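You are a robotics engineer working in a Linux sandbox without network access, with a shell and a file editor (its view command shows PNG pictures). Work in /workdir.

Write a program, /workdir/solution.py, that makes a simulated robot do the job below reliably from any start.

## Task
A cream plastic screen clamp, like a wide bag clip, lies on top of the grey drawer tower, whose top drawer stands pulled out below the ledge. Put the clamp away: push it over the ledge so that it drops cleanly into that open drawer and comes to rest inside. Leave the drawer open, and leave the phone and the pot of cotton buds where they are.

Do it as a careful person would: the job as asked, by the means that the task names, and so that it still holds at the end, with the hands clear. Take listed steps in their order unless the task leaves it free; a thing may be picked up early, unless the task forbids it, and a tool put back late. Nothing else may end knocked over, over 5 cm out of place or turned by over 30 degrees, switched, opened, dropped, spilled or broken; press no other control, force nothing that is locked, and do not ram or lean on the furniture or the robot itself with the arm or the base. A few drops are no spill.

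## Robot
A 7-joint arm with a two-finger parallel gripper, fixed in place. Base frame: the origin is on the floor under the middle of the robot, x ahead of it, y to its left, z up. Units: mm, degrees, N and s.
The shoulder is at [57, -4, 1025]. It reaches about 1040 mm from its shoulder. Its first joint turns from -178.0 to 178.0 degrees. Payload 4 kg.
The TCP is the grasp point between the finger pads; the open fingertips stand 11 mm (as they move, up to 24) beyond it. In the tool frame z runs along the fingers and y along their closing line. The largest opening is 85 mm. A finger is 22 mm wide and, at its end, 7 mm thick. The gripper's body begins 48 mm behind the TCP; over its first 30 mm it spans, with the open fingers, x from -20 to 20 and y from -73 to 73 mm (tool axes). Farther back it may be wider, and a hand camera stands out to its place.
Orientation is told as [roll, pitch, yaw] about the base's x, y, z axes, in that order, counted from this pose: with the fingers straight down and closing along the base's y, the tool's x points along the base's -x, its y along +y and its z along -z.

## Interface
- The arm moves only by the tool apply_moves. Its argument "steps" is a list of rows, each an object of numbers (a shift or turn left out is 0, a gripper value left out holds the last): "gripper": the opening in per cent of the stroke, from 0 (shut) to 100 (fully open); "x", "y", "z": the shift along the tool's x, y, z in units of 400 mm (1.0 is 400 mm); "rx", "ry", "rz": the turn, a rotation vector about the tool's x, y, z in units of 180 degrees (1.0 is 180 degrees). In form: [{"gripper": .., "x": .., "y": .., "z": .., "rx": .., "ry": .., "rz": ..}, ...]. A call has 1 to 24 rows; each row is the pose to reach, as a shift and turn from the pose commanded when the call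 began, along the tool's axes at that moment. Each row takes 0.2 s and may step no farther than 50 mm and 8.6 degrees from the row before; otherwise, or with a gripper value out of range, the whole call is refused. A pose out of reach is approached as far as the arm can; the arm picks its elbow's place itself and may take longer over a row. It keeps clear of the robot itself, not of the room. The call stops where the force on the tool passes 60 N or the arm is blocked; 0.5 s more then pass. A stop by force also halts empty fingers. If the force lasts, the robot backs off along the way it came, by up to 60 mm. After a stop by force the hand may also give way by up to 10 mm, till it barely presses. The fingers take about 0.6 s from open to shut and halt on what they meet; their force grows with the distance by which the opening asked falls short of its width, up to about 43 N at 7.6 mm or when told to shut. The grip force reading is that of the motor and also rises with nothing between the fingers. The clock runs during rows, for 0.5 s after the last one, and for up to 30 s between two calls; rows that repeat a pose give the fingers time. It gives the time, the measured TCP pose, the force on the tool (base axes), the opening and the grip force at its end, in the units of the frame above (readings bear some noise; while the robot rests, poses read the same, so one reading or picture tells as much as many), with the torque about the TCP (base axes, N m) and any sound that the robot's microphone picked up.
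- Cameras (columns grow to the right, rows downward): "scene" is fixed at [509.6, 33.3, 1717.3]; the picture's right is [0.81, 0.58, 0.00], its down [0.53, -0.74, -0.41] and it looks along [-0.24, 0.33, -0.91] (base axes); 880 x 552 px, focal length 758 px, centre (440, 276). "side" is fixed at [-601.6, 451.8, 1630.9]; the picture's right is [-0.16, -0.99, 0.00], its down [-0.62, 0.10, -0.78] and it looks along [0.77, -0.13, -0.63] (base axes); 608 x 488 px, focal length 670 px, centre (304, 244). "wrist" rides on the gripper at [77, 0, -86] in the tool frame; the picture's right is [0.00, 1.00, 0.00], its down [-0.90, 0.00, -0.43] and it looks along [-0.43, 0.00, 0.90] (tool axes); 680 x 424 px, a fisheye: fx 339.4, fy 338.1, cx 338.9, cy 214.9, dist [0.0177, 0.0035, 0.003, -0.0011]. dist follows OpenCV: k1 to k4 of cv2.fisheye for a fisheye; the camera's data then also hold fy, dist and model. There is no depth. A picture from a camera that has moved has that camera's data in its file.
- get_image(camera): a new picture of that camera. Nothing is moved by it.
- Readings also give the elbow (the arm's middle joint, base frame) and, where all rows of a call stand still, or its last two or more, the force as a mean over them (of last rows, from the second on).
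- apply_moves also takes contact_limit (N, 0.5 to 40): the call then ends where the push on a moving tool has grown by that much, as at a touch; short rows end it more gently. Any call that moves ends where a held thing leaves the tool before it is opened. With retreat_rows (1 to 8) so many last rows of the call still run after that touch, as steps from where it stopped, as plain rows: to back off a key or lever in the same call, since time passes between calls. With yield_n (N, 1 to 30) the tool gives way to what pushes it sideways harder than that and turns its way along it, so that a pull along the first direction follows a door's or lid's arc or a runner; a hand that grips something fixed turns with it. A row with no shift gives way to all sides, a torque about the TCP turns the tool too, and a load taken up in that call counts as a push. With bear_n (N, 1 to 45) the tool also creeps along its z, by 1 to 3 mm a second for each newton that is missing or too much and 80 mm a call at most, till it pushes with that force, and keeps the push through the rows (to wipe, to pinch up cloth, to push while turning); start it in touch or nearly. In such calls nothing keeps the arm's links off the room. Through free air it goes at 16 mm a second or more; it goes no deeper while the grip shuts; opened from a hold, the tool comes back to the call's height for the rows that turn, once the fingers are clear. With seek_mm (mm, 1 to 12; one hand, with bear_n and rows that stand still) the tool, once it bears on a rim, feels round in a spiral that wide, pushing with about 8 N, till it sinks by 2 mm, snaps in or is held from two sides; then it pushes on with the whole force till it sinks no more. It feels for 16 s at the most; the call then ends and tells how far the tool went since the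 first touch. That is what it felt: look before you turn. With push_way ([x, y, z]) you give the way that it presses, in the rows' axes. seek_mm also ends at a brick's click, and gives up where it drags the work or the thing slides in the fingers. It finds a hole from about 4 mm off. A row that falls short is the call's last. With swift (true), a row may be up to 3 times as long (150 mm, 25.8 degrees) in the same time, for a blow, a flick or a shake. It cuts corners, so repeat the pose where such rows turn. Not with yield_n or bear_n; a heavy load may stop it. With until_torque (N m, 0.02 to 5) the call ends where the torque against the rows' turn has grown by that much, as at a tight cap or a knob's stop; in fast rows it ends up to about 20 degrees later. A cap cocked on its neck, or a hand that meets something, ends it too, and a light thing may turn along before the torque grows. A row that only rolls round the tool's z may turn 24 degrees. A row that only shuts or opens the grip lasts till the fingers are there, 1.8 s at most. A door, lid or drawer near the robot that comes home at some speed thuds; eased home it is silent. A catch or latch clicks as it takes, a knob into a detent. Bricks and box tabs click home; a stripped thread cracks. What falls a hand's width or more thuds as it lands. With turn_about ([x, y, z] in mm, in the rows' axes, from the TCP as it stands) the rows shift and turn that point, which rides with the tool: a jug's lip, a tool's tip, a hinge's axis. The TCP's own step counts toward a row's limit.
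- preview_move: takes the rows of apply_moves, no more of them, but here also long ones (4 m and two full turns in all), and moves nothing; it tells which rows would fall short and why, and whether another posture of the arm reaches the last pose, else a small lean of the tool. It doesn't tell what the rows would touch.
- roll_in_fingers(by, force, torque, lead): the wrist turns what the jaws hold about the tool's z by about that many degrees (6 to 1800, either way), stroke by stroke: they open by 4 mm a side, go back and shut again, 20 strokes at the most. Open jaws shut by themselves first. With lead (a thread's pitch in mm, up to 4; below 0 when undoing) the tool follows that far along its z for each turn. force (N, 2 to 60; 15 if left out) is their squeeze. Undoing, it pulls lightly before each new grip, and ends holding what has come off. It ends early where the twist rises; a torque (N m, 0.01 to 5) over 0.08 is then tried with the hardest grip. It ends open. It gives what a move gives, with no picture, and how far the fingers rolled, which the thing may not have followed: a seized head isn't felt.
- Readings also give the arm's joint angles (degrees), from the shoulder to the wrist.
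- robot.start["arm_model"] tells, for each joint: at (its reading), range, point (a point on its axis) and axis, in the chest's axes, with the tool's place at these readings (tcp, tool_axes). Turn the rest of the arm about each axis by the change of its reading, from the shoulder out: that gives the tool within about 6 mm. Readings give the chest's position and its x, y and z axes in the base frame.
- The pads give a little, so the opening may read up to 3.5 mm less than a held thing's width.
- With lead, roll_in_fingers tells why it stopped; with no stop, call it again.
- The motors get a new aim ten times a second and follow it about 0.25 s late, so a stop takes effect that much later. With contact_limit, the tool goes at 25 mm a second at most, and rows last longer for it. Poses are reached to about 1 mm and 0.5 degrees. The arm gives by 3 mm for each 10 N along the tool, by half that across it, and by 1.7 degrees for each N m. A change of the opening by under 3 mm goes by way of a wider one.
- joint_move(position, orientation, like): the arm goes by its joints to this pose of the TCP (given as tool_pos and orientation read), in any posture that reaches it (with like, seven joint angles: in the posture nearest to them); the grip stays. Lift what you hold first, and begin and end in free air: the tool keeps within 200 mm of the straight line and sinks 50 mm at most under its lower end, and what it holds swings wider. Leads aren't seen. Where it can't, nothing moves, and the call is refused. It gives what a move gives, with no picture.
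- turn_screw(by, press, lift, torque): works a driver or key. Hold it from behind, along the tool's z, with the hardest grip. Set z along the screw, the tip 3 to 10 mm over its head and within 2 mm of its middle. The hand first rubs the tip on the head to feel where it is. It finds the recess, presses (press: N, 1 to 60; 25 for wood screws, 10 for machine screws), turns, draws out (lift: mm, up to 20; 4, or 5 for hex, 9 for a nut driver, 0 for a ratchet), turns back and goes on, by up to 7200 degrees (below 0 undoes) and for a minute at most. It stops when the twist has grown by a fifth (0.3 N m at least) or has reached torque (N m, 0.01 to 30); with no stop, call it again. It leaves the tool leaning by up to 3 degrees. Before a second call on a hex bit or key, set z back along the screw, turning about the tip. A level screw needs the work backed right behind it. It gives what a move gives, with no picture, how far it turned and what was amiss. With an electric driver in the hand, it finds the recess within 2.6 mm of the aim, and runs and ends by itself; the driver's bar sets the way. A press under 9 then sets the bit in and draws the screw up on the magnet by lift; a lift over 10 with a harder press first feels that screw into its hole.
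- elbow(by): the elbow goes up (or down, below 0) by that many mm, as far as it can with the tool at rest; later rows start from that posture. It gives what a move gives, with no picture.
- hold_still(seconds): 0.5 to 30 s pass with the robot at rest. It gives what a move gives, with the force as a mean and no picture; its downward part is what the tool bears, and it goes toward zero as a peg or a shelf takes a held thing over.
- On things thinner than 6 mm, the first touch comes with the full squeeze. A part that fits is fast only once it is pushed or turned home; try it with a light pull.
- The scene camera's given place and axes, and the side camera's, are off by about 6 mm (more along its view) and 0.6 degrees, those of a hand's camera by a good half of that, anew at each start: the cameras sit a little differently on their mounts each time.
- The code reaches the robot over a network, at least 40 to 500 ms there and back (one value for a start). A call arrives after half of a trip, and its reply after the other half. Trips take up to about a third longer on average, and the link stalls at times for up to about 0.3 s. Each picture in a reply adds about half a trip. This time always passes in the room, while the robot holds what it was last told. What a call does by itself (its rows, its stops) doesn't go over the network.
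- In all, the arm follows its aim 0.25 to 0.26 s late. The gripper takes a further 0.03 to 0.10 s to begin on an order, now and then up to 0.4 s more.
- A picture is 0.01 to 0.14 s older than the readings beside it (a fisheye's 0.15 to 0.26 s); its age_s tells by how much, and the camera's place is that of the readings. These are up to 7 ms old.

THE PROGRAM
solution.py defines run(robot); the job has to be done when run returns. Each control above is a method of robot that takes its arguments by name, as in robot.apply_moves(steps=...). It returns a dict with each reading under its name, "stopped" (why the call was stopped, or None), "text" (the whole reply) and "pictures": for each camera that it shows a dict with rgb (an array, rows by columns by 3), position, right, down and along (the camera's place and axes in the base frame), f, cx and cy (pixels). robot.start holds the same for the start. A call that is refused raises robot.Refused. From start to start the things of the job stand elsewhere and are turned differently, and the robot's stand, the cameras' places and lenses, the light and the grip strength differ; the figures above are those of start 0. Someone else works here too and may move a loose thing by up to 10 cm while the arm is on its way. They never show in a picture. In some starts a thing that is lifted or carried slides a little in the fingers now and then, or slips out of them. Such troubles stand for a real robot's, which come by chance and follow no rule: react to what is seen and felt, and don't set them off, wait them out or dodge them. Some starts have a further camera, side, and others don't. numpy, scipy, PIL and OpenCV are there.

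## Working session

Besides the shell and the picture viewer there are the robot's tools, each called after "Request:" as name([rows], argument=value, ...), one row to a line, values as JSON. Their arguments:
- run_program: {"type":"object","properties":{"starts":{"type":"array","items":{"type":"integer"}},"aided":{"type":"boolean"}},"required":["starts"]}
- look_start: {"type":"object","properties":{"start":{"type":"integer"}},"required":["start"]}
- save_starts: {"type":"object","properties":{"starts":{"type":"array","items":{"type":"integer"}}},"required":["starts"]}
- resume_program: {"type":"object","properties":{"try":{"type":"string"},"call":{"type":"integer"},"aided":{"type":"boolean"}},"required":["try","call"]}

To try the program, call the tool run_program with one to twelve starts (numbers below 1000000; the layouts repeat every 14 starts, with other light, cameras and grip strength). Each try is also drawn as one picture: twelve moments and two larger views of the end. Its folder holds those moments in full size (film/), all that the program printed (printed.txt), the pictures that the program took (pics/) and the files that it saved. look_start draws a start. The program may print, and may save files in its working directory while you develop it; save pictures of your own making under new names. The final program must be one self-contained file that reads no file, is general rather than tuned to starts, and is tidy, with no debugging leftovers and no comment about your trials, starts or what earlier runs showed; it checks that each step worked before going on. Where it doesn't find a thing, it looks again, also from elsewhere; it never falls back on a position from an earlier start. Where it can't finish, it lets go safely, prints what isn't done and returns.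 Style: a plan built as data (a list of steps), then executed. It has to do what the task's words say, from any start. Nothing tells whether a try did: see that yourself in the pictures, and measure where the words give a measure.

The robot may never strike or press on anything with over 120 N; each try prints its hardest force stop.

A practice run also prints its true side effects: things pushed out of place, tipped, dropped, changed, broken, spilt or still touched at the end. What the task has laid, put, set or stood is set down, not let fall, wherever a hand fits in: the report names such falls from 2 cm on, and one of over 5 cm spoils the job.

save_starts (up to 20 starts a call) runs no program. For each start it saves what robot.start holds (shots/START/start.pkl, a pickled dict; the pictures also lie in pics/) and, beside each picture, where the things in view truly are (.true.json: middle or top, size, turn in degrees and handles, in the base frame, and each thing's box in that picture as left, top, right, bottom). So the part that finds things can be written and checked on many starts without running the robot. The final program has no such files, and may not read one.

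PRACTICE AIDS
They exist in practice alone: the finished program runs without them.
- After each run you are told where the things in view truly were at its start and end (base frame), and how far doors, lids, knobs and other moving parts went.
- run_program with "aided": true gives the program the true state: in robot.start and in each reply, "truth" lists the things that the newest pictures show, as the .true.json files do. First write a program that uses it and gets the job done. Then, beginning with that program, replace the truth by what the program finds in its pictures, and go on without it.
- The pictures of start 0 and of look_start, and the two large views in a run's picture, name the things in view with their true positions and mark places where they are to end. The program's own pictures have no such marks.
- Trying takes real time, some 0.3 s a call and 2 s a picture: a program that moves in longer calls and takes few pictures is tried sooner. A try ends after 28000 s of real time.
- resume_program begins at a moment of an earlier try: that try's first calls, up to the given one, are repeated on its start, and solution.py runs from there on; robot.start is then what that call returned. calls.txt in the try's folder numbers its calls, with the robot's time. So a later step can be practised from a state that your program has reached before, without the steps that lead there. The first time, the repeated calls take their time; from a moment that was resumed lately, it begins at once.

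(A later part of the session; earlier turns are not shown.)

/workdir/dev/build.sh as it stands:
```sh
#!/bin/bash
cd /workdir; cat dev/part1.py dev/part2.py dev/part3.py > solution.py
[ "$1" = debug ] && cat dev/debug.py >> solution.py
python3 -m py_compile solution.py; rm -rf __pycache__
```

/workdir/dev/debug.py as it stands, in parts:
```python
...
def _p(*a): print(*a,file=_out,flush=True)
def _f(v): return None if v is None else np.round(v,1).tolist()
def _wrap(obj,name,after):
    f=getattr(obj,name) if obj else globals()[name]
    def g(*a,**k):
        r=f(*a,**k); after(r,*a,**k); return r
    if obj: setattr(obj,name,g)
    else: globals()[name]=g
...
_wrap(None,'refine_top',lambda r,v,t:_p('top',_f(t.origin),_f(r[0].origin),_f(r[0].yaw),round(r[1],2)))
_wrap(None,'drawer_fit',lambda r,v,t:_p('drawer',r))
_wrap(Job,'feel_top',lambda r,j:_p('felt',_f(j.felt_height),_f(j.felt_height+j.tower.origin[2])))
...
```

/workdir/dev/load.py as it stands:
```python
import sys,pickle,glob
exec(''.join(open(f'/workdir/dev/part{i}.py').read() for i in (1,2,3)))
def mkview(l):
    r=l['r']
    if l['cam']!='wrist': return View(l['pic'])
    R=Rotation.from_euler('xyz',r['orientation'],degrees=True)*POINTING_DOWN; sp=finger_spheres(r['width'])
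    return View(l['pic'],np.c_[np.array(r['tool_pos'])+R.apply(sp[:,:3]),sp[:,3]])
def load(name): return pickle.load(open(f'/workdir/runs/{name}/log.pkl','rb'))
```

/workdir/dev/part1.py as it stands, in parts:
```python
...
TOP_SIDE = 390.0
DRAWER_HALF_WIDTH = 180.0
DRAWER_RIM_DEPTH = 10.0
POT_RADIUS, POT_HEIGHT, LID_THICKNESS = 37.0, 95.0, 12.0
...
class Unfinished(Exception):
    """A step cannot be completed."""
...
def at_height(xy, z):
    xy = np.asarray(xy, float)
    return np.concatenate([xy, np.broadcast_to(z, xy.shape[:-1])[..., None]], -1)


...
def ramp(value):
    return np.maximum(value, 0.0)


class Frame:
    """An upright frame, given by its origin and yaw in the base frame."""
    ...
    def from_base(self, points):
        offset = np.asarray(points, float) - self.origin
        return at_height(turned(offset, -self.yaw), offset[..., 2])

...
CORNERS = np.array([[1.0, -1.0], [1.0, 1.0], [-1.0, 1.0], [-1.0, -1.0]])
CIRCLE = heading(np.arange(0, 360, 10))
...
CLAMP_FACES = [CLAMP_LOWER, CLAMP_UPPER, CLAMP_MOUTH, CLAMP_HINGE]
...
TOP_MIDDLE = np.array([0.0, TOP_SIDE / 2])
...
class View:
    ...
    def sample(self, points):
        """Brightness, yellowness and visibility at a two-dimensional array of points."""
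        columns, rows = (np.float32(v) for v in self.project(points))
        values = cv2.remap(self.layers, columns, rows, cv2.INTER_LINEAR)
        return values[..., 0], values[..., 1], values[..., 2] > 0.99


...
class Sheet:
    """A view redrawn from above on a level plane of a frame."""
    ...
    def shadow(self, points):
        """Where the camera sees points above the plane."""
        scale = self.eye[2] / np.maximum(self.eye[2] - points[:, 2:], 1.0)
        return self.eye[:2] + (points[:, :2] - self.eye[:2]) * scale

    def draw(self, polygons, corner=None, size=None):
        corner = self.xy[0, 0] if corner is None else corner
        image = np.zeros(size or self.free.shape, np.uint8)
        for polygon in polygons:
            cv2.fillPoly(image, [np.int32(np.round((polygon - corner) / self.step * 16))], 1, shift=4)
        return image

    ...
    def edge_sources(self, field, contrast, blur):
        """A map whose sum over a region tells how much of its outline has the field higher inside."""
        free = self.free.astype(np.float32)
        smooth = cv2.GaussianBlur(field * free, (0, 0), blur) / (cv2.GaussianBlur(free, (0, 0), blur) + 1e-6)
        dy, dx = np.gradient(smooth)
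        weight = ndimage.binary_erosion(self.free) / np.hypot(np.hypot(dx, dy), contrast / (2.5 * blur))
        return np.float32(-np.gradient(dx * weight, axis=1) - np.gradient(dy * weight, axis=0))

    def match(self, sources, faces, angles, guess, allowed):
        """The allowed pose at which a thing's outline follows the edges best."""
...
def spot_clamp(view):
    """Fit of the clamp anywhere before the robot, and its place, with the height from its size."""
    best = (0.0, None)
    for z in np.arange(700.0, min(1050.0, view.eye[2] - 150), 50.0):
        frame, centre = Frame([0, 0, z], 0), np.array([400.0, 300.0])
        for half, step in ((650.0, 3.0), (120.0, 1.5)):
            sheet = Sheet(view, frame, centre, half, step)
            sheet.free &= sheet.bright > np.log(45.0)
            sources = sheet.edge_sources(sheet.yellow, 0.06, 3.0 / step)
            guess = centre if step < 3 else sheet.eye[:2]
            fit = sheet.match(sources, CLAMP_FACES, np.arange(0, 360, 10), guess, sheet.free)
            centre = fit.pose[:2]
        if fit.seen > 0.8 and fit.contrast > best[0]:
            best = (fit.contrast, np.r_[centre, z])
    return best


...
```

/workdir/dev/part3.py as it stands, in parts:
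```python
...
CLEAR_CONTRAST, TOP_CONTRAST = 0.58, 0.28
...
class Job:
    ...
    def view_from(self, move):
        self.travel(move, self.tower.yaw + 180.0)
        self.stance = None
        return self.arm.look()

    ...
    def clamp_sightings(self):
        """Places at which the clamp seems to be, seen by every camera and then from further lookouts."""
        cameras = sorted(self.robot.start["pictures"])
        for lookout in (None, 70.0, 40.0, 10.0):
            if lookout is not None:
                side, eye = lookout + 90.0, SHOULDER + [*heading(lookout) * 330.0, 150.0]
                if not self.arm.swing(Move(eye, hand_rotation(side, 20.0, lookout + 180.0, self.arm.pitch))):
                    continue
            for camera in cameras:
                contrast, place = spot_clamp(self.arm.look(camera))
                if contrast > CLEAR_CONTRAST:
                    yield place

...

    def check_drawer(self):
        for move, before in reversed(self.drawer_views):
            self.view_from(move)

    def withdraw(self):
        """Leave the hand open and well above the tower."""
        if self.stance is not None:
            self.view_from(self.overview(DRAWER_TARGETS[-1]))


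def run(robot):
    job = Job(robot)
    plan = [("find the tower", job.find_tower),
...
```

```bash
cd /workdir && sed -i 's/for z in np.arange(700.0, min(1050.0, view.eye\[2\] - 150), 50.0):/for z in np.arange(800.0, min(1001.0, view.eye[2] - 150), 40.0):/' dev/part1.py && cat > /tmp/t.py <<'EOF'
exec(open('/workdir/dev/load.py').read())
import json,time
for s in range(20):
    d=pickle.load(open(f'/workdir/shots/{s}/start.pkl','rb'))
    th=json.load(open(f'/workdir/shots/{s}/pics/000_scene.true.json'))['things']
    c=[t for t in th if t['name']=='screen clamp'][0]['centre']
    out=[]; t0=time.time()
    for cam in sorted(d['pictures']):
        v=mkview(dict(cam=cam,pic=d['pictures'][cam],r=d))
        sc,p=spot_clamp(v)
        if p is None: out.append(cam+' none'); continue
        ring = at_height(np.array([62.0, 70.0, 78.0, 86])[:, None, None] * CIRCLE + p[:2], p[2])
        b,y,f=v.sample(ring); bc,yc,_=v.sample(at_height(np.array([3.0,6,9.0])[:, None, None] * CIRCLE + p[:2], p[2]+10))
        g=np.percentile(y[f],35); gb=np.median(b[f])
        frac=((np.abs(y-g)<.03)&(np.abs(b-gb)<.2)&f).mean()
        out.append(f"{cam} {'OK ' if np.abs(p-c)[:2].max()<70 else 'bad'} {sc:.2f} dz{p[2]-880:.0f} frac {frac:.2f} dy {np.median(yc)-g:.2f} db {np.median(bc)-gb:.2f}")
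    print(s,' | '.join(out),'%.0fs'%(time.time()-t0),flush=True)
EOF
timeout 560 python3 /tmp/t.py; cat /tmp/p1.txt
```

```text
0 scene OK  0.88 dz-40 frac 0.84 dy 0.18 db 0.28 | side OK  0.68 dz0 frac 0.90 dy 0.11 db 0.25 | wrist bad 0.53 dz-40 frac 0.29 dy 0.42 db 0.07 9s
1 scene OK  0.62 dz-40 frac 0.65 dy 0.13 db 0.42 | side bad 0.67 dz80 frac 0.15 dy 0.20 db -0.27 | wrist OK  0.63 dz0 frac 0.67 dy 0.12 db 0.45 10s
2 scene OK  0.89 dz-40 frac 1.00 dy 0.17 db 0.20 | side OK  0.78 dz0 frac 0.99 dy 0.11 db -0.17 | wrist OK  0.82 dz0 frac 0.92 dy 0.16 db 0.23 9s
3 scene OK  0.82 dz-40 frac 0.96 dy 0.17 db 0.34 | side OK  0.73 dz0 frac 0.93 dy 0.16 db 0.34 | wrist OK  0.81 dz0 frac 0.90 dy 0.16 db 0.27 9s
4 scene OK  0.83 dz0 frac 0.83 dy 0.14 db 0.41 | side OK  0.72 dz40 frac 0.81 dy 0.15 db 0.39 | wrist bad 0.50 dz-80 frac 0.28 dy 0.15 db 0.30 10s
5 scene OK  0.67 dz-40 frac 0.64 dy 0.10 db 0.57 | side bad 0.68 dz-40 frac 0.47 dy 0.43 db 0.14 | wrist bad 0.61 dz0 frac 0.10 dy 0.51 db 0.32 8s
6 scene OK  0.76 dz0 frac 0.88 dy 0.11 db 0.40 | side OK  0.73 dz0 frac 0.77 dy 0.11 db 0.40 | wrist OK  0.75 dz0 frac 0.88 dy 0.13 db -0.29 9s
7 scene OK  0.80 dz-40 frac 0.76 dy 0.12 db 0.43 | side bad 0.59 dz-40 frac 0.12 dy 0.50 db 0.31 | wrist OK  0.74 dz0 frac 0.74 dy 0.11 db 0.43 9s
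8 scene OK  0.81 dz0 frac 0.81 dy 0.12 db 0.42 | side OK  0.73 dz0 frac 0.68 dy 0.13 db 0.45 | wrist bad 0.65 dz-80 frac 0.00 dy 0.67 db -0.07 9s
9 scene OK  0.84 dz-40 frac 0.89 dy 0.14 db 0.36 | side OK  0.62 dz-40 frac 0.80 dy 0.13 db 0.28 | wrist bad 0.71 dz40 frac 0.13 dy 0.87 db -0.40 10s
10 scene OK  0.86 dz0 frac 1.00 dy 0.14 db 0.33 | side bad 0.61 dz40 frac 0.40 dy 0.54 db 0.30 | wrist OK  0.72 dz0 frac 0.92 dy 0.13 db 0.31 8s
11 scene OK  0.84 dz-40 frac 0.97 dy 0.13 db 0.38 | side OK  0.81 dz0 frac 0.95 dy 0.14 db -0.29 | wrist bad 0.76 dz40 frac 0.19 dy 0.27 db -0.60 9s
12 scene OK  0.85 dz40 frac 0.42 dy 0.11 db 0.51 | side bad 0.67 dz80 frac 0.47 dy 0.12 db 0.53 | wrist OK  0.79 dz0 frac 0.76 dy 0.12 db 0.43 8s
13 scene OK  0.73 dz-40 frac 0.76 dy 0.12 db 0.46 | side bad 0.63 dz40 frac 0.24 dy 0.50 db 0.30 | wrist bad 0.69 dz40 frac 0.25 dy 0.85 db -0.43 8s
14 scene OK  0.88 dz-40 frac 0.88 dy 0.19 db 0.28 | side OK  0.66 dz-40 frac 0.92 dy 0.09 db 0.20 | wrist bad 0.47 dz-80 frac 0.08 dy 0.13 db 0.13 9s
15 scene OK  0.67 dz0 frac 0.65 dy 0.15 db 0.42 | side bad 0.63 dz120 frac 0.09 dy 0.25 db -0.30 | wrist OK  0.63 dz0 frac 0.58 dy 0.14 db 0.39 9s
16 scene OK  0.85 dz0 frac 1.00 dy 0.19 db 0.27 | side OK  0.65 dz0 frac 0.97 dy 0.09 db 0.42 | wrist bad 0.33 dz40 frac 0.25 dy 0.09 db -0.17 10s
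17 scene OK  0.84 dz0 frac 0.93 dy 0.14 db 0.26 | side bad 0.61 dz-80 frac 0.92 dy 0.14 db -0.27 | wrist OK  0.70 dz0 frac 0.92 dy 0.11 db 0.23 8s
18 scene OK  0.83 dz0 frac 0.96 dy 0.13 db 0.42 | side OK  0.75 dz-40 frac 0.74 dy 0.12 db 0.39 | wrist bad 0.63 dz0 frac 0.34 dy 0.42 db 0.08 9s
19 scene OK  0.70 dz-40 frac 0.65 dy 0.09 db 0.58 | side bad 0.59 dz-40 frac 0.24 dy 0.50 db 0.32 | wrist bad 0.62 dz0 frac 0.01 dy 0.23 db 0.46 9s
```

```bash
cd /workdir; cat /tmp/p1.txt; pgrep -af t_plan; sed -n '/^def spot_clamp/,/^def drawer_fit/p' dev/part1.py
```

```text
157 [166. 122.  73.] ok (9, 4) room 46 brink 29 [ 49.  -0. 112.] [15, 0, 8, 0]
Counter({'ok': 280}) [5.37857143 1.375     ] 0.4s/step
def spot_clamp(view):
    """Fit of the clamp anywhere before the robot, and its place, with the height from its size."""
    best = (0.0, None)
    for z in np.arange(800.0, min(1001.0, view.eye[2] - 150), 40.0):
        frame, centre = Frame([0, 0, z], 0), np.array([400.0, 300.0])
        for half, step in ((650.0, 3.0), (120.0, 1.5)):
            sheet = Sheet(view, frame, centre, half, step)
            sheet.free &= sheet.bright > np.log(45.0)
            sources = sheet.edge_sources(sheet.yellow, 0.06, 3.0 / step)
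            guess = centre if step < 3 else sheet.eye[:2]
            fit = sheet.match(sources, CLAMP_FACES, np.arange(0, 360, 10), guess, sheet.free)
            centre = fit.pose[:2]
        if fit.seen > 0.8 and fit.contrast > best[0]:
            best = (fit.contrast, np.r_[centre, z])
    return best


def search_top(views, clamp):
    """The grey square that the clamp lies on, as a tower frame whose ledge faces the robot."""
    ring = at_height(np.array([60.0, 70.0, 80.0])[:, None, None] * CIRCLE + clamp[:2], clamp[2])
    grey = np.percentile(np.hstack([yellow[free] for _, yellow, free in (view.sample(ring) for view in views)]), 35)
    best = (-np.inf, ())
    for z in clamp[2] + np.arange(-120.0, 121.0, 10.0):
        sources = 0.0
        for view in views:
            sheet = Sheet(view, Frame([0, 0, z], 0), clamp[:2], 560.0, 5.0)
            alike = 1.0 - np.minimum(np.abs(cv2.GaussianBlur(sheet.yellow, (0, 0), 1.0) - grey) / 0.07, 1.0)
            sources += sheet.edge_sources(alike, 0.7, 1.2) + np.float32((alike - 0.5) * sheet.free * 4 * sheet.step / TOP_SIDE)
        near = np.linalg.norm(sheet.xy - clamp[:2], axis=-1) < 0.75 * TOP_SIDE
        sheet.free[:] = True
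        fit = sheet.match(sources, TOP_FACES, np.arange(0, 90, 3), clamp[:2], near)
        best = max(best, (fit.contrast, (*fit.pose, z)))
    x, y, angle, z = best[1]
    yaw = angle + 90 * np.round((bearing(np.array([x, y])) - 90 - angle) / 90)
    return Frame([x, y, z], wrapped(yaw)).moved([*-TOP_MIDDLE, 0])


def drawer_fit(views, tower):
```

```bash
cd /workdir && python3 - <<'EOF'
p=open('dev/part1.py').read()
old=p[p.index("def spot_clamp"):p.index("def search_top")]
new='''def surroundings(view, place):
    """The yellowness of the surface round a place, and the share of a ring round it that is plainly of that surface."""
    bright, yellow, free = view.sample(at_height(np.array([62.0, 70.0, 78.0])[:, None, None] * CIRCLE + place[:2], place[2]))
    if not free.any():
        return 0.0, 0.0
    grey = np.percentile(yellow[free], 35)
    return grey, (free & (np.abs(yellow - grey) < 0.03) & (np.abs(bright - np.median(bright[free])) < 0.2)).mean()


def spot_clamp(view):
    """Fit and place of a cream clamp on a plain surface anywhere in reach, with the height from its size."""
    best = (0.0, None)
    for z in np.arange(800.0, min(1001.0, view.eye[2] - 150), 40.0):
        frame, centre = Frame([0, 0, z], 0), np.array([400.0, 300.0])
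        for half, step in ((600.0, 3.0), (120.0, 1.5)):
            sheet = Sheet(view, frame, centre, half, step)
            sheet.free &= sheet.bright > np.log(45.0)
            sources = sheet.edge_sources(sheet.yellow, 0.06, 3.0 / step)
            guess = centre if step < 3 else sheet.eye[:2]
            allowed = sheet.free & (np.linalg.norm(sheet.xy, axis=-1) < 900)
            fit = sheet.match(sources, CLAMP_FACES, np.arange(0, 360, 10), guess, allowed)
            centre = fit.pose[:2]
        place = np.r_[centre, z]
        grey, plain = surroundings(view, place)
        tint = np.median(view.sample(at_height(6.0 * CIRCLE[None] + centre, z + 10))[1]) - grey
        if fit.seen > 0.8 and plain > 0.4 and tint < 0.3 and fit.contrast > best[0]:
            best = (fit.contrast, place)
    return best


'''
p=p.replace(old,new)
p=p.replace('''    ring = at_height(np.array([60.0, 70.0, 80.0])[:, None, None] * CIRCLE + clamp[:2], clamp[2])
    grey = np.percentile(np.hstack([yellow[free] for _, yellow, free in (view.sample(ring) for view in views)]), 35)
''','''    grey, _ = max((surroundings(view, clamp) for view in views), key=lambda found: found[1])
''')
p=p.rstrip('\n')+'''


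def find_fallen(pairs, tower):
    """Area and place of what has newly turned up under the ledge, from pairs of earlier and later views."""
    best = (0.0, None)
    for z in np.arange(-30.0, -600.0, -10.0):
        changes = []
        for pair in pairs:
            before, after = (Sheet(view, tower, np.array([0.0, -50.0]), 260.0, 3.0, z) for view in pair)
            under_top = after.draw([after.shadow(at_height(CORNERS * (TOP_SIDE / 2 + 4) + TOP_MIDDLE, -z))]) > 0
            changed = (after.bright - before.bright > 0.15) | (after.yellow - before.yellow > 0.08)
            changes.append(changed & before.free & after.free & ~under_top)
        labels, count = ndimage.label(ndimage.binary_opening(np.all(changes, axis=0), iterations=2))
        if count:
            patch = labels == 1 + np.bincount(labels.ravel())[1:].argmax()
            best = max(best, (patch.sum() * after.step ** 2, (*after.xy[patch].mean(0), z)), key=lambda found: found[0])
    return best
'''
open('dev/part1.py','w').write(p)
EOF
cat > dev/t_fall.py <<'EOF'
exec(open('/workdir/dev/load.py').read())
import time,os
ims=[]
for n in sys.argv[1:]:
  for d in sorted(glob.glob(f'/workdir/runs/{n}*')):
    L=load(os.path.basename(d)); b=[l for l in L if l['step']=='find_drawer'][:2]; a=[l for l in L if l['step']=='check_drawer'][:2][::-1]
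    if len(a)<2: continue
    T=Frame(*a[0]['tower']); t0=time.time()
    pairs=[(mkview(x),mkview(y)) for x,y in zip(b,a)]
    r=find_fallen(pairs,T); rr=find_fallen([p[::-1] for p in pairs],T)
    c=[t for l in a for t in (l['truth'] or []) if t['name']=='screen clamp']
    print(os.path.basename(d),round(r[0]),r[1] and np.round(r[1]),'true',c and (T.from_base(c[0]['centre']).round(),c[0]['tilt']),'reverse',round(rr[0]),rr[1] and np.round(rr[1]),'%.1fs'%(time.time()-t0))
    row=[]
    for p in pairs:
        B,A=(Sheet(v,T,np.array([0,-50.]),260,2.,-205) for v in p)
        row+=[np.dstack([np.uint8(np.clip(np.exp(A.bright)*1.3,0,255))]*3)[::-1],np.uint8(np.clip(np.dstack([(A.bright-B.bright)*400+128,(A.bright-B.bright)*400+128,(A.yellow-B.yellow)*800+128]),0,255))[::-1]]
    ims.append(np.hstack(row))
ims=ims[:8]
if len(ims)>4: ims+=[ims[0]*0]*(8-len(ims)); cv2.imwrite('/tmp/a.png',np.hstack([np.vstack(ims[:4]),np.vstack(ims[4:])]))
else: cv2.imwrite('/tmp/a.png',np.vstack(ims))
EOF
python3 dev/t_fall.py 007
```

```text
007_start11 747 [  64. -102. -430.] true (array([  35.,  -97., -195.]), 46) reverse 252 [  62. -104. -320.] 2.3s
007_start2 3186 [ -22.  -27. -210.] true (array([ -24.,  -23., -203.]), 0) reverse 0 None 2.5s
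007_start6 3861 [ 123.   36. -590.] true (array([  85.,  -25., -201.]), 143) reverse 0 None 2.7s
```

View /tmp/a.png

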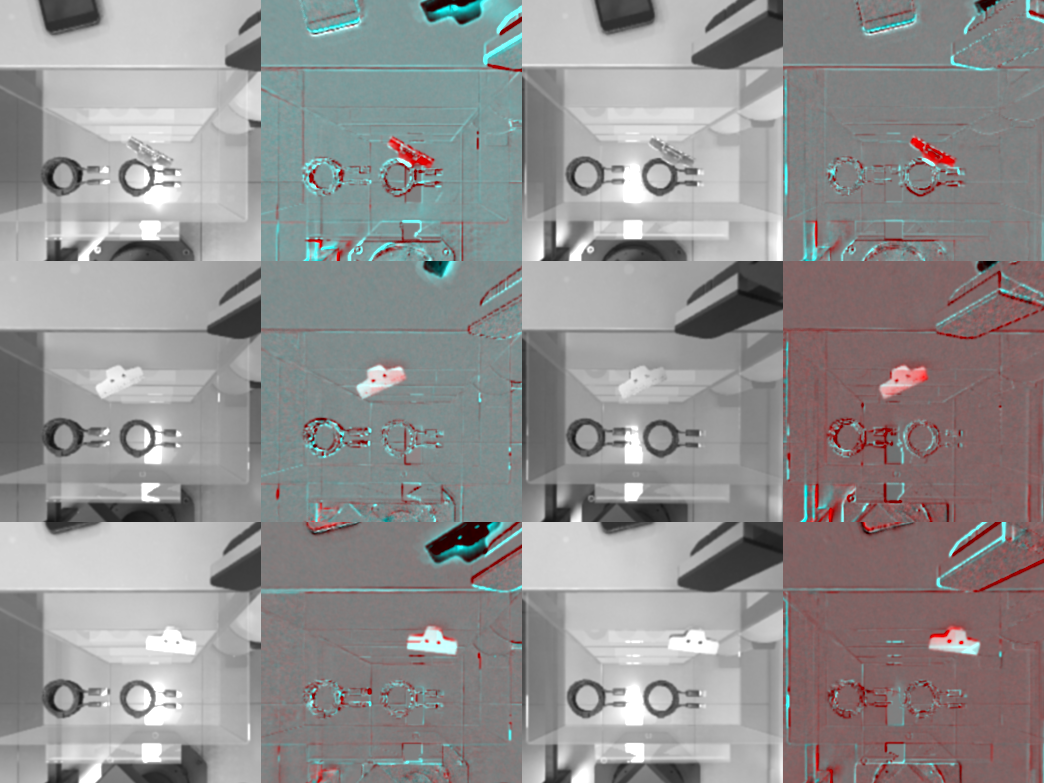

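```bash
cd /workdir && python3 - <<'EOF'
p=open('dev/part1.py').read()
old=p[p.index("def find_fallen"):]
new='''def newcomer(earlier, later, tower):
    """The middle of the largest patch that has changed under the ledge, seen at the depth of a drawer's floor."""
    before, after = (Sheet(view, tower, np.array([0.0, -40.0]), 230.0, 2.0, -DRAWER_DEPTH) for view in (earlier, later))
    top = at_height(CORNERS * (TOP_SIDE / 2 + 4) + TOP_MIDDLE, DRAWER_DEPTH)
    free = before.free & after.free & (after.draw([after.shadow(top)]) == 0)
    brighter, yellower = (cv2.GaussianBlur((change - np.median(change[free])) * free, (0, 0), 3.0)
                          for change in (after.bright - before.bright, after.yellow - before.yellow))
    strength = np.hypot(brighter / 0.15, ramp(yellower) / 0.04)
    labels, _ = ndimage.label(ndimage.binary_opening(strength > 1.0, iterations=2))
    weights = np.bincount(labels.ravel(), ((labels > 0) * ramp(yellower / 0.04 + brighter / 0.3)).ravel())
    patch = labels == weights.argmax()
    if weights.argmax() == 0 or patch.sum() * after.step ** 2 < 600:
        return None
    return np.r_[after.xy[patch].mean(0), -DRAWER_DEPTH]


def find_fallen(pairs, tower):
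    """Where the lines of sight to a newcomer under the ledge meet, from two pairs of earlier and later views."""
    spots = [newcomer(earlier, later, tower) for earlier, later in pairs]
    if any(spot is None for spot in spots):
        return None
    eyes = np.array([tower.from_base(later.eye) for _, later in pairs])
    rays = spots - eyes
    lengths = np.linalg.lstsq(rays.T * [1, -1], eyes[1] - eyes[0], rcond=None)[0]
    first, second = eyes + rays * lengths[:, None]
    return (first + second) / 2 if np.linalg.norm(first - second) < 30 else None
'''
p=p.replace(old,new)
p=p.replace("DRAWER_RIM_DEPTH = 10.0","DRAWER_RIM_DEPTH, DRAWER_DEPTH = 10.0, 210.0     # under the top")
open('dev/part1.py','w').write(p)
p=open('dev/t_fall.py').read()
p=p.replace("round(r[0]),r[1] and np.round(r[1])","None if r is None else np.round(r)").replace("'reverse',round(rr[0]),rr[1] and np.round(rr[1])","'reverse',rr")
open('dev/t_fall.py','w').write(p)

p=open('dev/part3.py').read()
old=p[p.index("    def check_drawer"):p.index("    def withdraw")]
new='''    def check_drawer(self):
        """Compare the drawer with the earlier views of it; if the clamp does not show, look once more."""
        for _ in range(2):
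            place = find_fallen([(before, self.view_from(move)) for move, before in self.drawer_views], self.tower)
            if place is not None:
                x, y, z = place
                inside = abs(x) < DRAWER_HALF_WIDTH and y > -self.drawer_length and 0.5 < -z / DRAWER_DEPTH < 1.7
                if inside:
                    return
        raise Unfinished("the clamp has left the top, but was not seen inside the drawer")

'''
p=p.replace(old,new)
p=p.replace("                if contrast > CLEAR_CONTRAST:\n                    yield place","                if contrast > 0.9 * CLEAR_CONTRAST:\n                    yield place")
open('dev/part3.py','w').write(p)
p=open('dev/debug.py').read()
p=p.replace("_wrap(None,'drawer_fit'","_wrap(None,'find_fallen',lambda r,*a:_p('check',_f(r)))\n_wrap(None,'drawer_fit'")
open('dev/debug.py','w').write(p)
EOF
python3 dev/t_fall.py 007; sed -i 's/\[:2\]\[::-1\]/[:2]/' dev/t_fall.py; dev/build.sh debug
```

```text
007_start11 [  38.  -98. -204.] true (array([  35.,  -97., -195.]), 46) reverse None 0.2s
007_start2 [ -21.  -29. -195.] true (array([ -24.,  -23., -203.]), 0) reverse None 0.2s
007_start6 [  82.  -29. -208.] true (array([  85.,  -25., -201.]), 143) reverse None 0.2s
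```

Request:
run_program(starts=[0,5,8,6,11,1,3,7], aided=true)

```text
start 0: the program ran to its end; ended at 102 s after 52 calls; force stops 0; side effects: none; picture: runs/008_start0/film.png
truly, at the start (base frame, mm): screen clamp middle [468.0, 476.0, 887.0], turned 35.0 degrees; top drawer tower drawer inside top [314.0, 343.0, 665.0], turned -45.0 degrees; cotton bud pot middle [566.0, 453.0, 927.0], turned -45.0 degrees; clamp jaw middle [471.0, 471.0, 894.0], turned to -19.0 degrees (shut 0.0, open 20.0)
truly, at the end (base frame, mm): screen clamp middle [251.0, 326.0, 689.0], turned -136.0 degrees; top drawer tower drawer inside top [314.0, 343.0, 665.0], turned -45.0 degrees; bottle cap middle [-71.0, 438.0, 923.0], turned -45.0 degrees; top drawer tower drawer middle [311.0, 339.0, 729.0], slid to 199.9 (shut 0.0, open 304.0); phone middle [341.0, 592.0, 884.0], turned -31.0 degrees; clamp jaw middle [255.0, 318.0, 694.0], turned to -19.0 degrees (shut 0.0, open 20.0); coiled cable middle [143.0, 327.0, 700.0], turned -44.0 degrees; cotton bud pot middle [566.0, 453.0, 927.0], turned -45.0 degrees; coiled cable middle [242.0, 217.0, 686.0], turned -38.0 degrees
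truly, parts that move: clamp jaw turns from 0 (shut) to 20 (open) degrees: -19 at the start, -19 to -19 on the way, -19 at the end; power key slides from 0 (shut) to 1 (open) mm: -0 at the start, -0 to -0 on the way, -0 at the end; top drawer tower drawer slides from 0 (shut) to 304 (open) mm: 200 at the start, 199.9 to 200 on the way, 199.9 at the end; bottom right spares cabinet drawer slides from 0 (shut) to 125 (open) mm: 0 at the start, 0 to 0 on the way, 0 at the end; third right spares cabinet drawer slides from 0 (shut) to 125 (open) mm: 0 at the start, 0 to 0 on the way, 0 at the end; second drawer tower drawer slides from 0 (shut) to 304 (open) mm: 0 at the start, 0 to 0 on the way, 0 at the end; bath lid turns from 0 (shut) to 100 (open) degrees: -0 at the start, -0 to -0 on the way, -0 at the end; start key slides from 0 (shut) to 2 (open) mm: -0 at the start, -0 to -0 on the way, -0 at the end
The clamp lies in the open drawer.

start 5: the program ran to its end; ended at 97 s after 54 calls; force stops 0; side effects: none; picture: runs/008_start5/film.png
truly, at the start (base frame, mm): screen clamp middle [621.0, 344.0, 887.0], turned -134.0 degrees; top drawer tower drawer inside top [420.0, 378.0, 665.0], turned -45.0 degrees
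truly, at the end (base frame, mm): screen clamp middle [396.0, 322.0, 690.0], turned 59.0 degrees; top drawer tower drawer inside top [420.0, 378.0, 665.0], turned -45.0 degrees; phone middle [449.0, 492.0, 884.0], turned -31.0 degrees; bottle cap middle [35.0, 474.0, 923.0], turned -45.0 degrees; top drawer tower drawer middle [417.0, 375.0, 729.0], slid to 199.9 (shut 0.0, open 304.0); coiled cable middle [249.0, 363.0, 700.0], turned -44.0 degrees; cotton bud pot middle [672.0, 488.0, 927.0], turned -45.0 degrees; coiled cable middle [344.0, 255.0, 686.0], turned -48.0 degrees
truly, parts that move: clamp jaw turns from 0 (shut) to 20 (open) degrees: -19 at the start, -19 to -19 on the way, -19 at the end; top drawer tower drawer slides from 0 (shut) to 304 (open) mm: 200 at the start, 199.9 to 200 on the way, 199.9 at the end; second drawer tower drawer slides from 0 (shut) to 304 (open) mm: 0 at the start, 0 to 0 on the way, 0 at the end; power key slides from 0 (shut) to 1 (open) mm: -0 at the start, -0 to -0 on the way, -0 at the end; start key slides from 0 (shut) to 2 (open) mm: -0 at the start, -0 to -0 on the way, -0 at the end
Stopped: the clamp has left the top, but was not seen inside the drawer. Not done: check that the clamp lies in the drawer.

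start 8: the program ran to its end; ended at 91 s after 35 calls; force stops 0; side effects: none; picture: runs/008_start8/film.png
truly, at the start (base frame, mm): screen clamp middle [462.0, 326.0, 887.0], turned 165.0 degrees; top drawer tower drawer inside top [385.0, 343.0, 665.0], turned -45.0 degrees; bottle cap middle [0.0, 438.0, 923.0], turned -45.0 degrees; water bottle middle [0.0, 438.0, 844.0], turned -45.0 degrees; bath lid middle [108.0, 624.0, 877.0], turned to -0.0 degrees (shut 0.0, open 100.0); start key middle [92.0, 557.0, 787.0], slid to -0.0 (shut 0.0, open 2.0); ultrasonic bath middle [110.0, 626.0, 816.0], turned -45.0 degrees; screen cloth middle [-73.0, 524.0, 763.0], its own corners [[-167.0, 515.0, 763.0], [-66.0, 436.0, 765.0], [17.0, 533.0, 763.0], [-84.0, 612.0, 763.0]], 100% lying open
truly, at the end (base frame, mm): screen clamp middle [394.0, 223.0, 676.0], turned 142.0 degrees; top drawer tower drawer inside top [385.0, 343.0, 665.0], turned -45.0 degrees; bottle cap middle [0.0, 438.0, 923.0], turned -45.0 degrees; top drawer tower drawer middle [382.0, 339.0, 729.0], slid to 200.0 (shut 0.0, open 304.0); phone middle [427.0, 577.0, 884.0], turned -31.0 degrees; cotton bud pot middle [636.0, 453.0, 927.0], turned -45.0 degrees; coiled cable middle [214.0, 327.0, 700.0], turned -44.0 degrees; coiled cable middle [315.0, 224.0, 686.0], turned -47.0 degrees
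truly, parts that move: bath lid turns from 0 (shut) to 100 (open) degrees: -0 at the start, -0 to -0 on the way, -0 at the end; start key slides from 0 (shut) to 2 (open) mm: -0 at the start, -0 to -0 on the way, -0 at the end; clamp jaw turns from 0 (shut) to 20 (open) degrees: -19 at the start, -19 to -19 on the way, -19 at the end; top drawer tower drawer slides from 0 (shut) to 304 (open) mm: 200 at the start, 200 to 200 on the way, 200 at the end; power key slides from 0 (shut) to 1 (open) mm: -0 at the start, -0 to -0 on the way, -0 at the end; second drawer tower drawer slides from 0 (shut) to 304 (open) mm: 0 at the start, 0 to 0 on the way, 0 at the end
The clamp lies in the open drawer.

start 6: the program ran to its end; ended at 87 s after 37 calls; force stops 0; side effects: none; picture: runs/008_start6/film.png
truly, at the start (base frame, mm): screen clamp middle [484.0, 340.0, 887.0], turned 167.0 degrees; top drawer tower drawer inside top [350.0, 378.0, 665.0], turned -45.0 degrees; clamp jaw middle [485.0, 347.0, 894.0], turned to -19.0 degrees (shut 0.0, open 20.0)
truly, at the end (base frame, mm): screen clamp middle [282.0, 354.0, 672.0], turned 99.0 degrees; top drawer tower drawer inside top [350.0, 378.0, 665.0], turned -45.0 degrees; phone middle [416.0, 529.0, 884.0], turned -31.0 degrees; bottle cap middle [-36.0, 474.0, 923.0], turned -45.0 degrees; top drawer tower drawer middle [346.0, 375.0, 729.0], slid to 200.0 (shut 0.0, open 304.0); cotton bud pot middle [601.0, 488.0, 927.0], turned -45.0 degrees; coiled cable middle [178.0, 363.0, 700.0], turned -44.0 degrees; coiled cable middle [280.0, 259.0, 686.0], turned -46.0 degrees
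truly, parts that move: clamp jaw turns from 0 (shut) to 20 (open) degrees: -19 at the start, -19 to -19 on the way, -19 at the end; top drawer tower drawer slides from 0 (shut) to 304 (open) mm: 200 at the start, 200 to 200 on the way, 200 at the end; second drawer tower drawer slides from 0 (shut) to 304 (open) mm: 0 at the start, 0 to 0 on the way, 0 at the end; power key slides from 0 (shut) to 1 (open) mm: -0 at the start, -0 to -0 on the way, -0 at the end; start key slides from 0 (shut) to 2 (open) mm: -0 at the start, -0 to -0 on the way, -0 at the end; bath lid turns from 0 (shut) to 100 (open) degrees: -0 at the start, -0 to -0 on the way, -0 at the end
The clamp lies in the open drawer.

start 11: the program ran to its end; ended at 126 s after 64 calls; force stops 0; side effects: none; picture: runs/008_start11/film.png
truly, at the start (base frame, mm): screen clamp middle [567.0, 359.0, 887.0], turned 161.0 degrees; top drawer tower drawer inside top [420.0, 378.0, 665.0], turned -45.0 degrees; bottle cap middle [35.0, 474.0, 923.0], turned -45.0 degrees; water bottle middle [35.0, 474.0, 844.0], turned -45.0 degrees; phone middle [465.0, 508.0, 884.0], turned -31.0 degrees; clamp jaw middle [569.0, 365.0, 894.0], turned to -19.0 degrees (shut 0.0, open 20.0); coiled cable middle [249.0, 363.0, 700.0], turned -44.0 degrees; bath lid middle [143.0, 659.0, 877.0], turned to -0.0 degrees (shut 0.0, open 100.0); coiled cable middle [249.0, 363.0, 686.0], turned -44.0 degrees; top drawer tower drawer middle [417.0, 375.0, 729.0], slid to 200.0 (shut 0.0, open 304.0); start key middle [127.0, 593.0, 787.0], slid to -0.0 (shut 0.0, open 2.0)
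truly, at the end (base frame, mm): screen clamp middle [436.0, 325.0, 676.0], turned 75.0 degrees; top drawer tower drawer inside top [420.0, 378.0, 665.0], turned -45.0 degrees; phone middle [465.0, 508.0, 884.0], turned -31.0 degrees; bottle cap middle [35.0, 474.0, 923.0], turned -45.0 degrees; top drawer tower drawer middle [417.0, 375.0, 729.0], slid to 200.0 (shut 0.0, open 304.0); cotton bud pot middle [672.0, 488.0, 927.0], turned -45.0 degrees; coiled cable middle [249.0, 363.0, 700.0], turned -44.0 degrees; coiled cable middle [351.0, 259.0, 686.0], turned -47.0 degrees
truly, parts that move: clamp jaw turns from 0 (shut) to 20 (open) degrees: -19 at the start, -19 to -19 on the way, -19 at the end; bath lid turns from 0 (shut) to 100 (open) degrees: -0 at the start, -0 to -0 on the way, -0 at the end; top drawer tower drawer slides from 0 (shut) to 304 (open) mm: 200 at the start, 200 to 200 on the way, 200 at the end; start key slides from 0 (shut) to 2 (open) mm: -0 at the start, -0 to -0 on the way, -0 at the end; second drawer tower drawer slides from 0 (shut) to 304 (open) mm: 0 at the start, 0 to 0 on the way, 0 at the end; power key slides from 0 (shut) to 1 (open) mm: -0 at the start, -0 to -0 on the way, -0 at the end
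The clamp lies in the open drawer.

start 1: the program ran to its end; ended at 85 s after 43 calls; force stops 0; side effects: none; picture: runs/008_start1/film.png
truly, at the start (base frame, mm): screen clamp middle [557.0, 296.0, 887.0], turned 1.0 degrees; top drawer tower drawer inside top [350.0, 307.0, 665.0], turned -45.0 degrees; clamp jaw middle [557.0, 289.0, 894.0], turned to -19.0 degrees (shut 0.0, open 20.0); phone middle [470.0, 463.0, 884.0], turned -31.0 degrees; cotton bud pot middle [601.0, 417.0, 927.0], turned -45.0 degrees; top drawer tower drawer middle [346.0, 304.0, 729.0], slid to 200.0 (shut 0.0, open 304.0); coiled cable middle [280.0, 188.0, 686.0], turned -46.0 degrees
truly, at the end (base frame, mm): screen clamp middle [352.0, 165.0, 685.0], turned 53.0 degrees; top drawer tower drawer inside top [350.0, 307.0, 665.0], turned -45.0 degrees; bottle cap middle [-36.0, 403.0, 923.0], turned -45.0 degrees; phone middle [470.0, 463.0, 884.0], turned -31.0 degrees; top drawer tower drawer middle [346.0, 304.0, 729.0], slid to 200.0 (shut 0.0, open 304.0); cotton bud pot middle [601.0, 417.0, 927.0], turned -45.0 degrees
truly, parts that move: clamp jaw turns from 0 (shut) to 20 (open) degrees: -19 at the start, -19 to -19 on the way, -19 at the end; top drawer tower drawer slides from 0 (shut) to 304 (open) mm: 200 at the start, 200 to 200 on the way, 200 at the end; second drawer tower drawer slides from 0 (shut) to 304 (open) mm: 0 at the start, 0 to 0 on the way, 0 at the end; power key slides from 0 (shut) to 1 (open) mm: -0 at the start, -0 to -0 on the way, -0 at the end; start key slides from 0 (shut) to 2 (open) mm: -0 at the start, -0 to -0 on the way, -0 at the end
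The clamp lies in the open drawer.

start 3: the program ran to its end; ended at 166 s after 69 calls; force stops 0; side effects: none; picture: runs/008_start3/film.png
truly, at the start (base frame, mm): screen clamp middle [517.0, 388.0, 887.0], turned 46.0 degrees; top drawer tower drawer inside top [350.0, 378.0, 665.0], turned -45.0 degrees; clamp jaw middle [521.0, 384.0, 894.0], turned to -19.0 degrees (shut 0.0, open 20.0); cotton bud pot middle [601.0, 488.0, 927.0], turned -45.0 degrees; phone middle [408.0, 521.0, 884.0], turned -31.0 degrees; top drawer tower drawer middle [346.0, 375.0, 729.0], slid to 200.0 (shut 0.0, open 304.0); coiled cable middle [280.0, 259.0, 686.0], turned -46.0 degrees
truly, at the end (base frame, mm): screen clamp middle [370.0, 326.0, 676.0], turned -127.0 degrees; top drawer tower drawer inside top [350.0, 378.0, 665.0], turned -45.0 degrees; phone middle [408.0, 521.0, 884.0], turned -31.0 degrees; bottle cap middle [-36.0, 474.0, 923.0], turned -45.0 degrees; top drawer tower drawer middle [346.0, 375.0, 729.0], slid to 200.0 (shut 0.0, open 304.0); cotton bud pot middle [601.0, 488.0, 927.0], turned -45.0 degrees; coiled cable middle [178.0, 363.0, 700.0], turned -44.0 degrees; coiled cable middle [280.0, 259.0, 686.0], turned -46.0 degrees
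truly, parts that move: clamp jaw turns from 0 (shut) to 20 (open) degrees: -19 at the start, -19 to -19 on the way, -19 at the end; top drawer tower drawer slides from 0 (shut) to 304 (open) mm: 200 at the start, 200 to 200 on the way, 200 at the end; bath lid turns from 0 (shut) to 100 (open) degrees: -0 at the start, -0 to -0 on the way, -0 at the end; start key slides from 0 (shut) to 2 (open) mm: -0 at the start, -0 to -0 on the way, -0 at the end; second drawer tower drawer slides from 0 (shut) to 304 (open) mm: 0 at the start, 0 to 0 on the way, 0 at the end; power key slides from 0 (shut) to 1 (open) mm: -0 at the start, -0 to -0 on the way, -0 at the end
The clamp lies in the open drawer.

start 7: the program ran to its end; ended at 88 s after 43 calls; force stops 0; side effects: none; picture: runs/008_start7/film.png
truly, at the start (base frame, mm): screen clamp middle [511.0, 333.0, 887.0], turned 177.0 degrees; top drawer tower drawer inside top [314.0, 343.0, 665.0], turned -45.0 degrees; clamp jaw middle [511.0, 339.0, 894.0], turned to -19.0 degrees (shut 0.0, open 20.0); cotton bud pot middle [566.0, 453.0, 927.0], turned -45.0 degrees; phone middle [343.0, 456.0, 884.0], turned -31.0 degrees
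truly, at the end (base frame, mm): screen clamp middle [279.0, 307.0, 683.0], turned -142.0 degrees; top drawer tower drawer inside top [314.0, 343.0, 665.0], turned -45.0 degrees; phone middle [343.0, 456.0, 884.0], turned -31.0 degrees; bottle cap middle [-71.0, 438.0, 923.0], turned -45.0 degrees; top drawer tower drawer middle [311.0, 340.0, 729.0], slid to 199.8 (shut 0.0, open 304.0); cotton bud pot middle [566.0, 453.0, 927.0], turned -45.0 degrees; coiled cable middle [143.0, 327.0, 700.0], turned -44.0 degrees; coiled cable middle [241.0, 220.0, 686.0], turned -45.0 degrees
truly, parts that move: clamp jaw turns from 0 (shut) to 20 (open) degrees: -19 at the start, -19 to -19 on the way, -19 at the end; top drawer tower drawer slides from 0 (shut) to 304 (open) mm: 200 at the start, 199.8 to 200 on the way, 199.8 at the end; second drawer tower drawer slides from 0 (shut) to 304 (open) mm: 0 at the start, 0 to 0 on the way, 0 at the end; power key slides from 0 (shut) to 1 (open) mm: -0 at the start, -0 to -0 on the way, -0 at the end; bath lid turns from 0 (shut) to 100 (open) degrees: -0 at the start, -0 to -0 on the way, -0 at the end
The clamp lies in the open drawer.
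```

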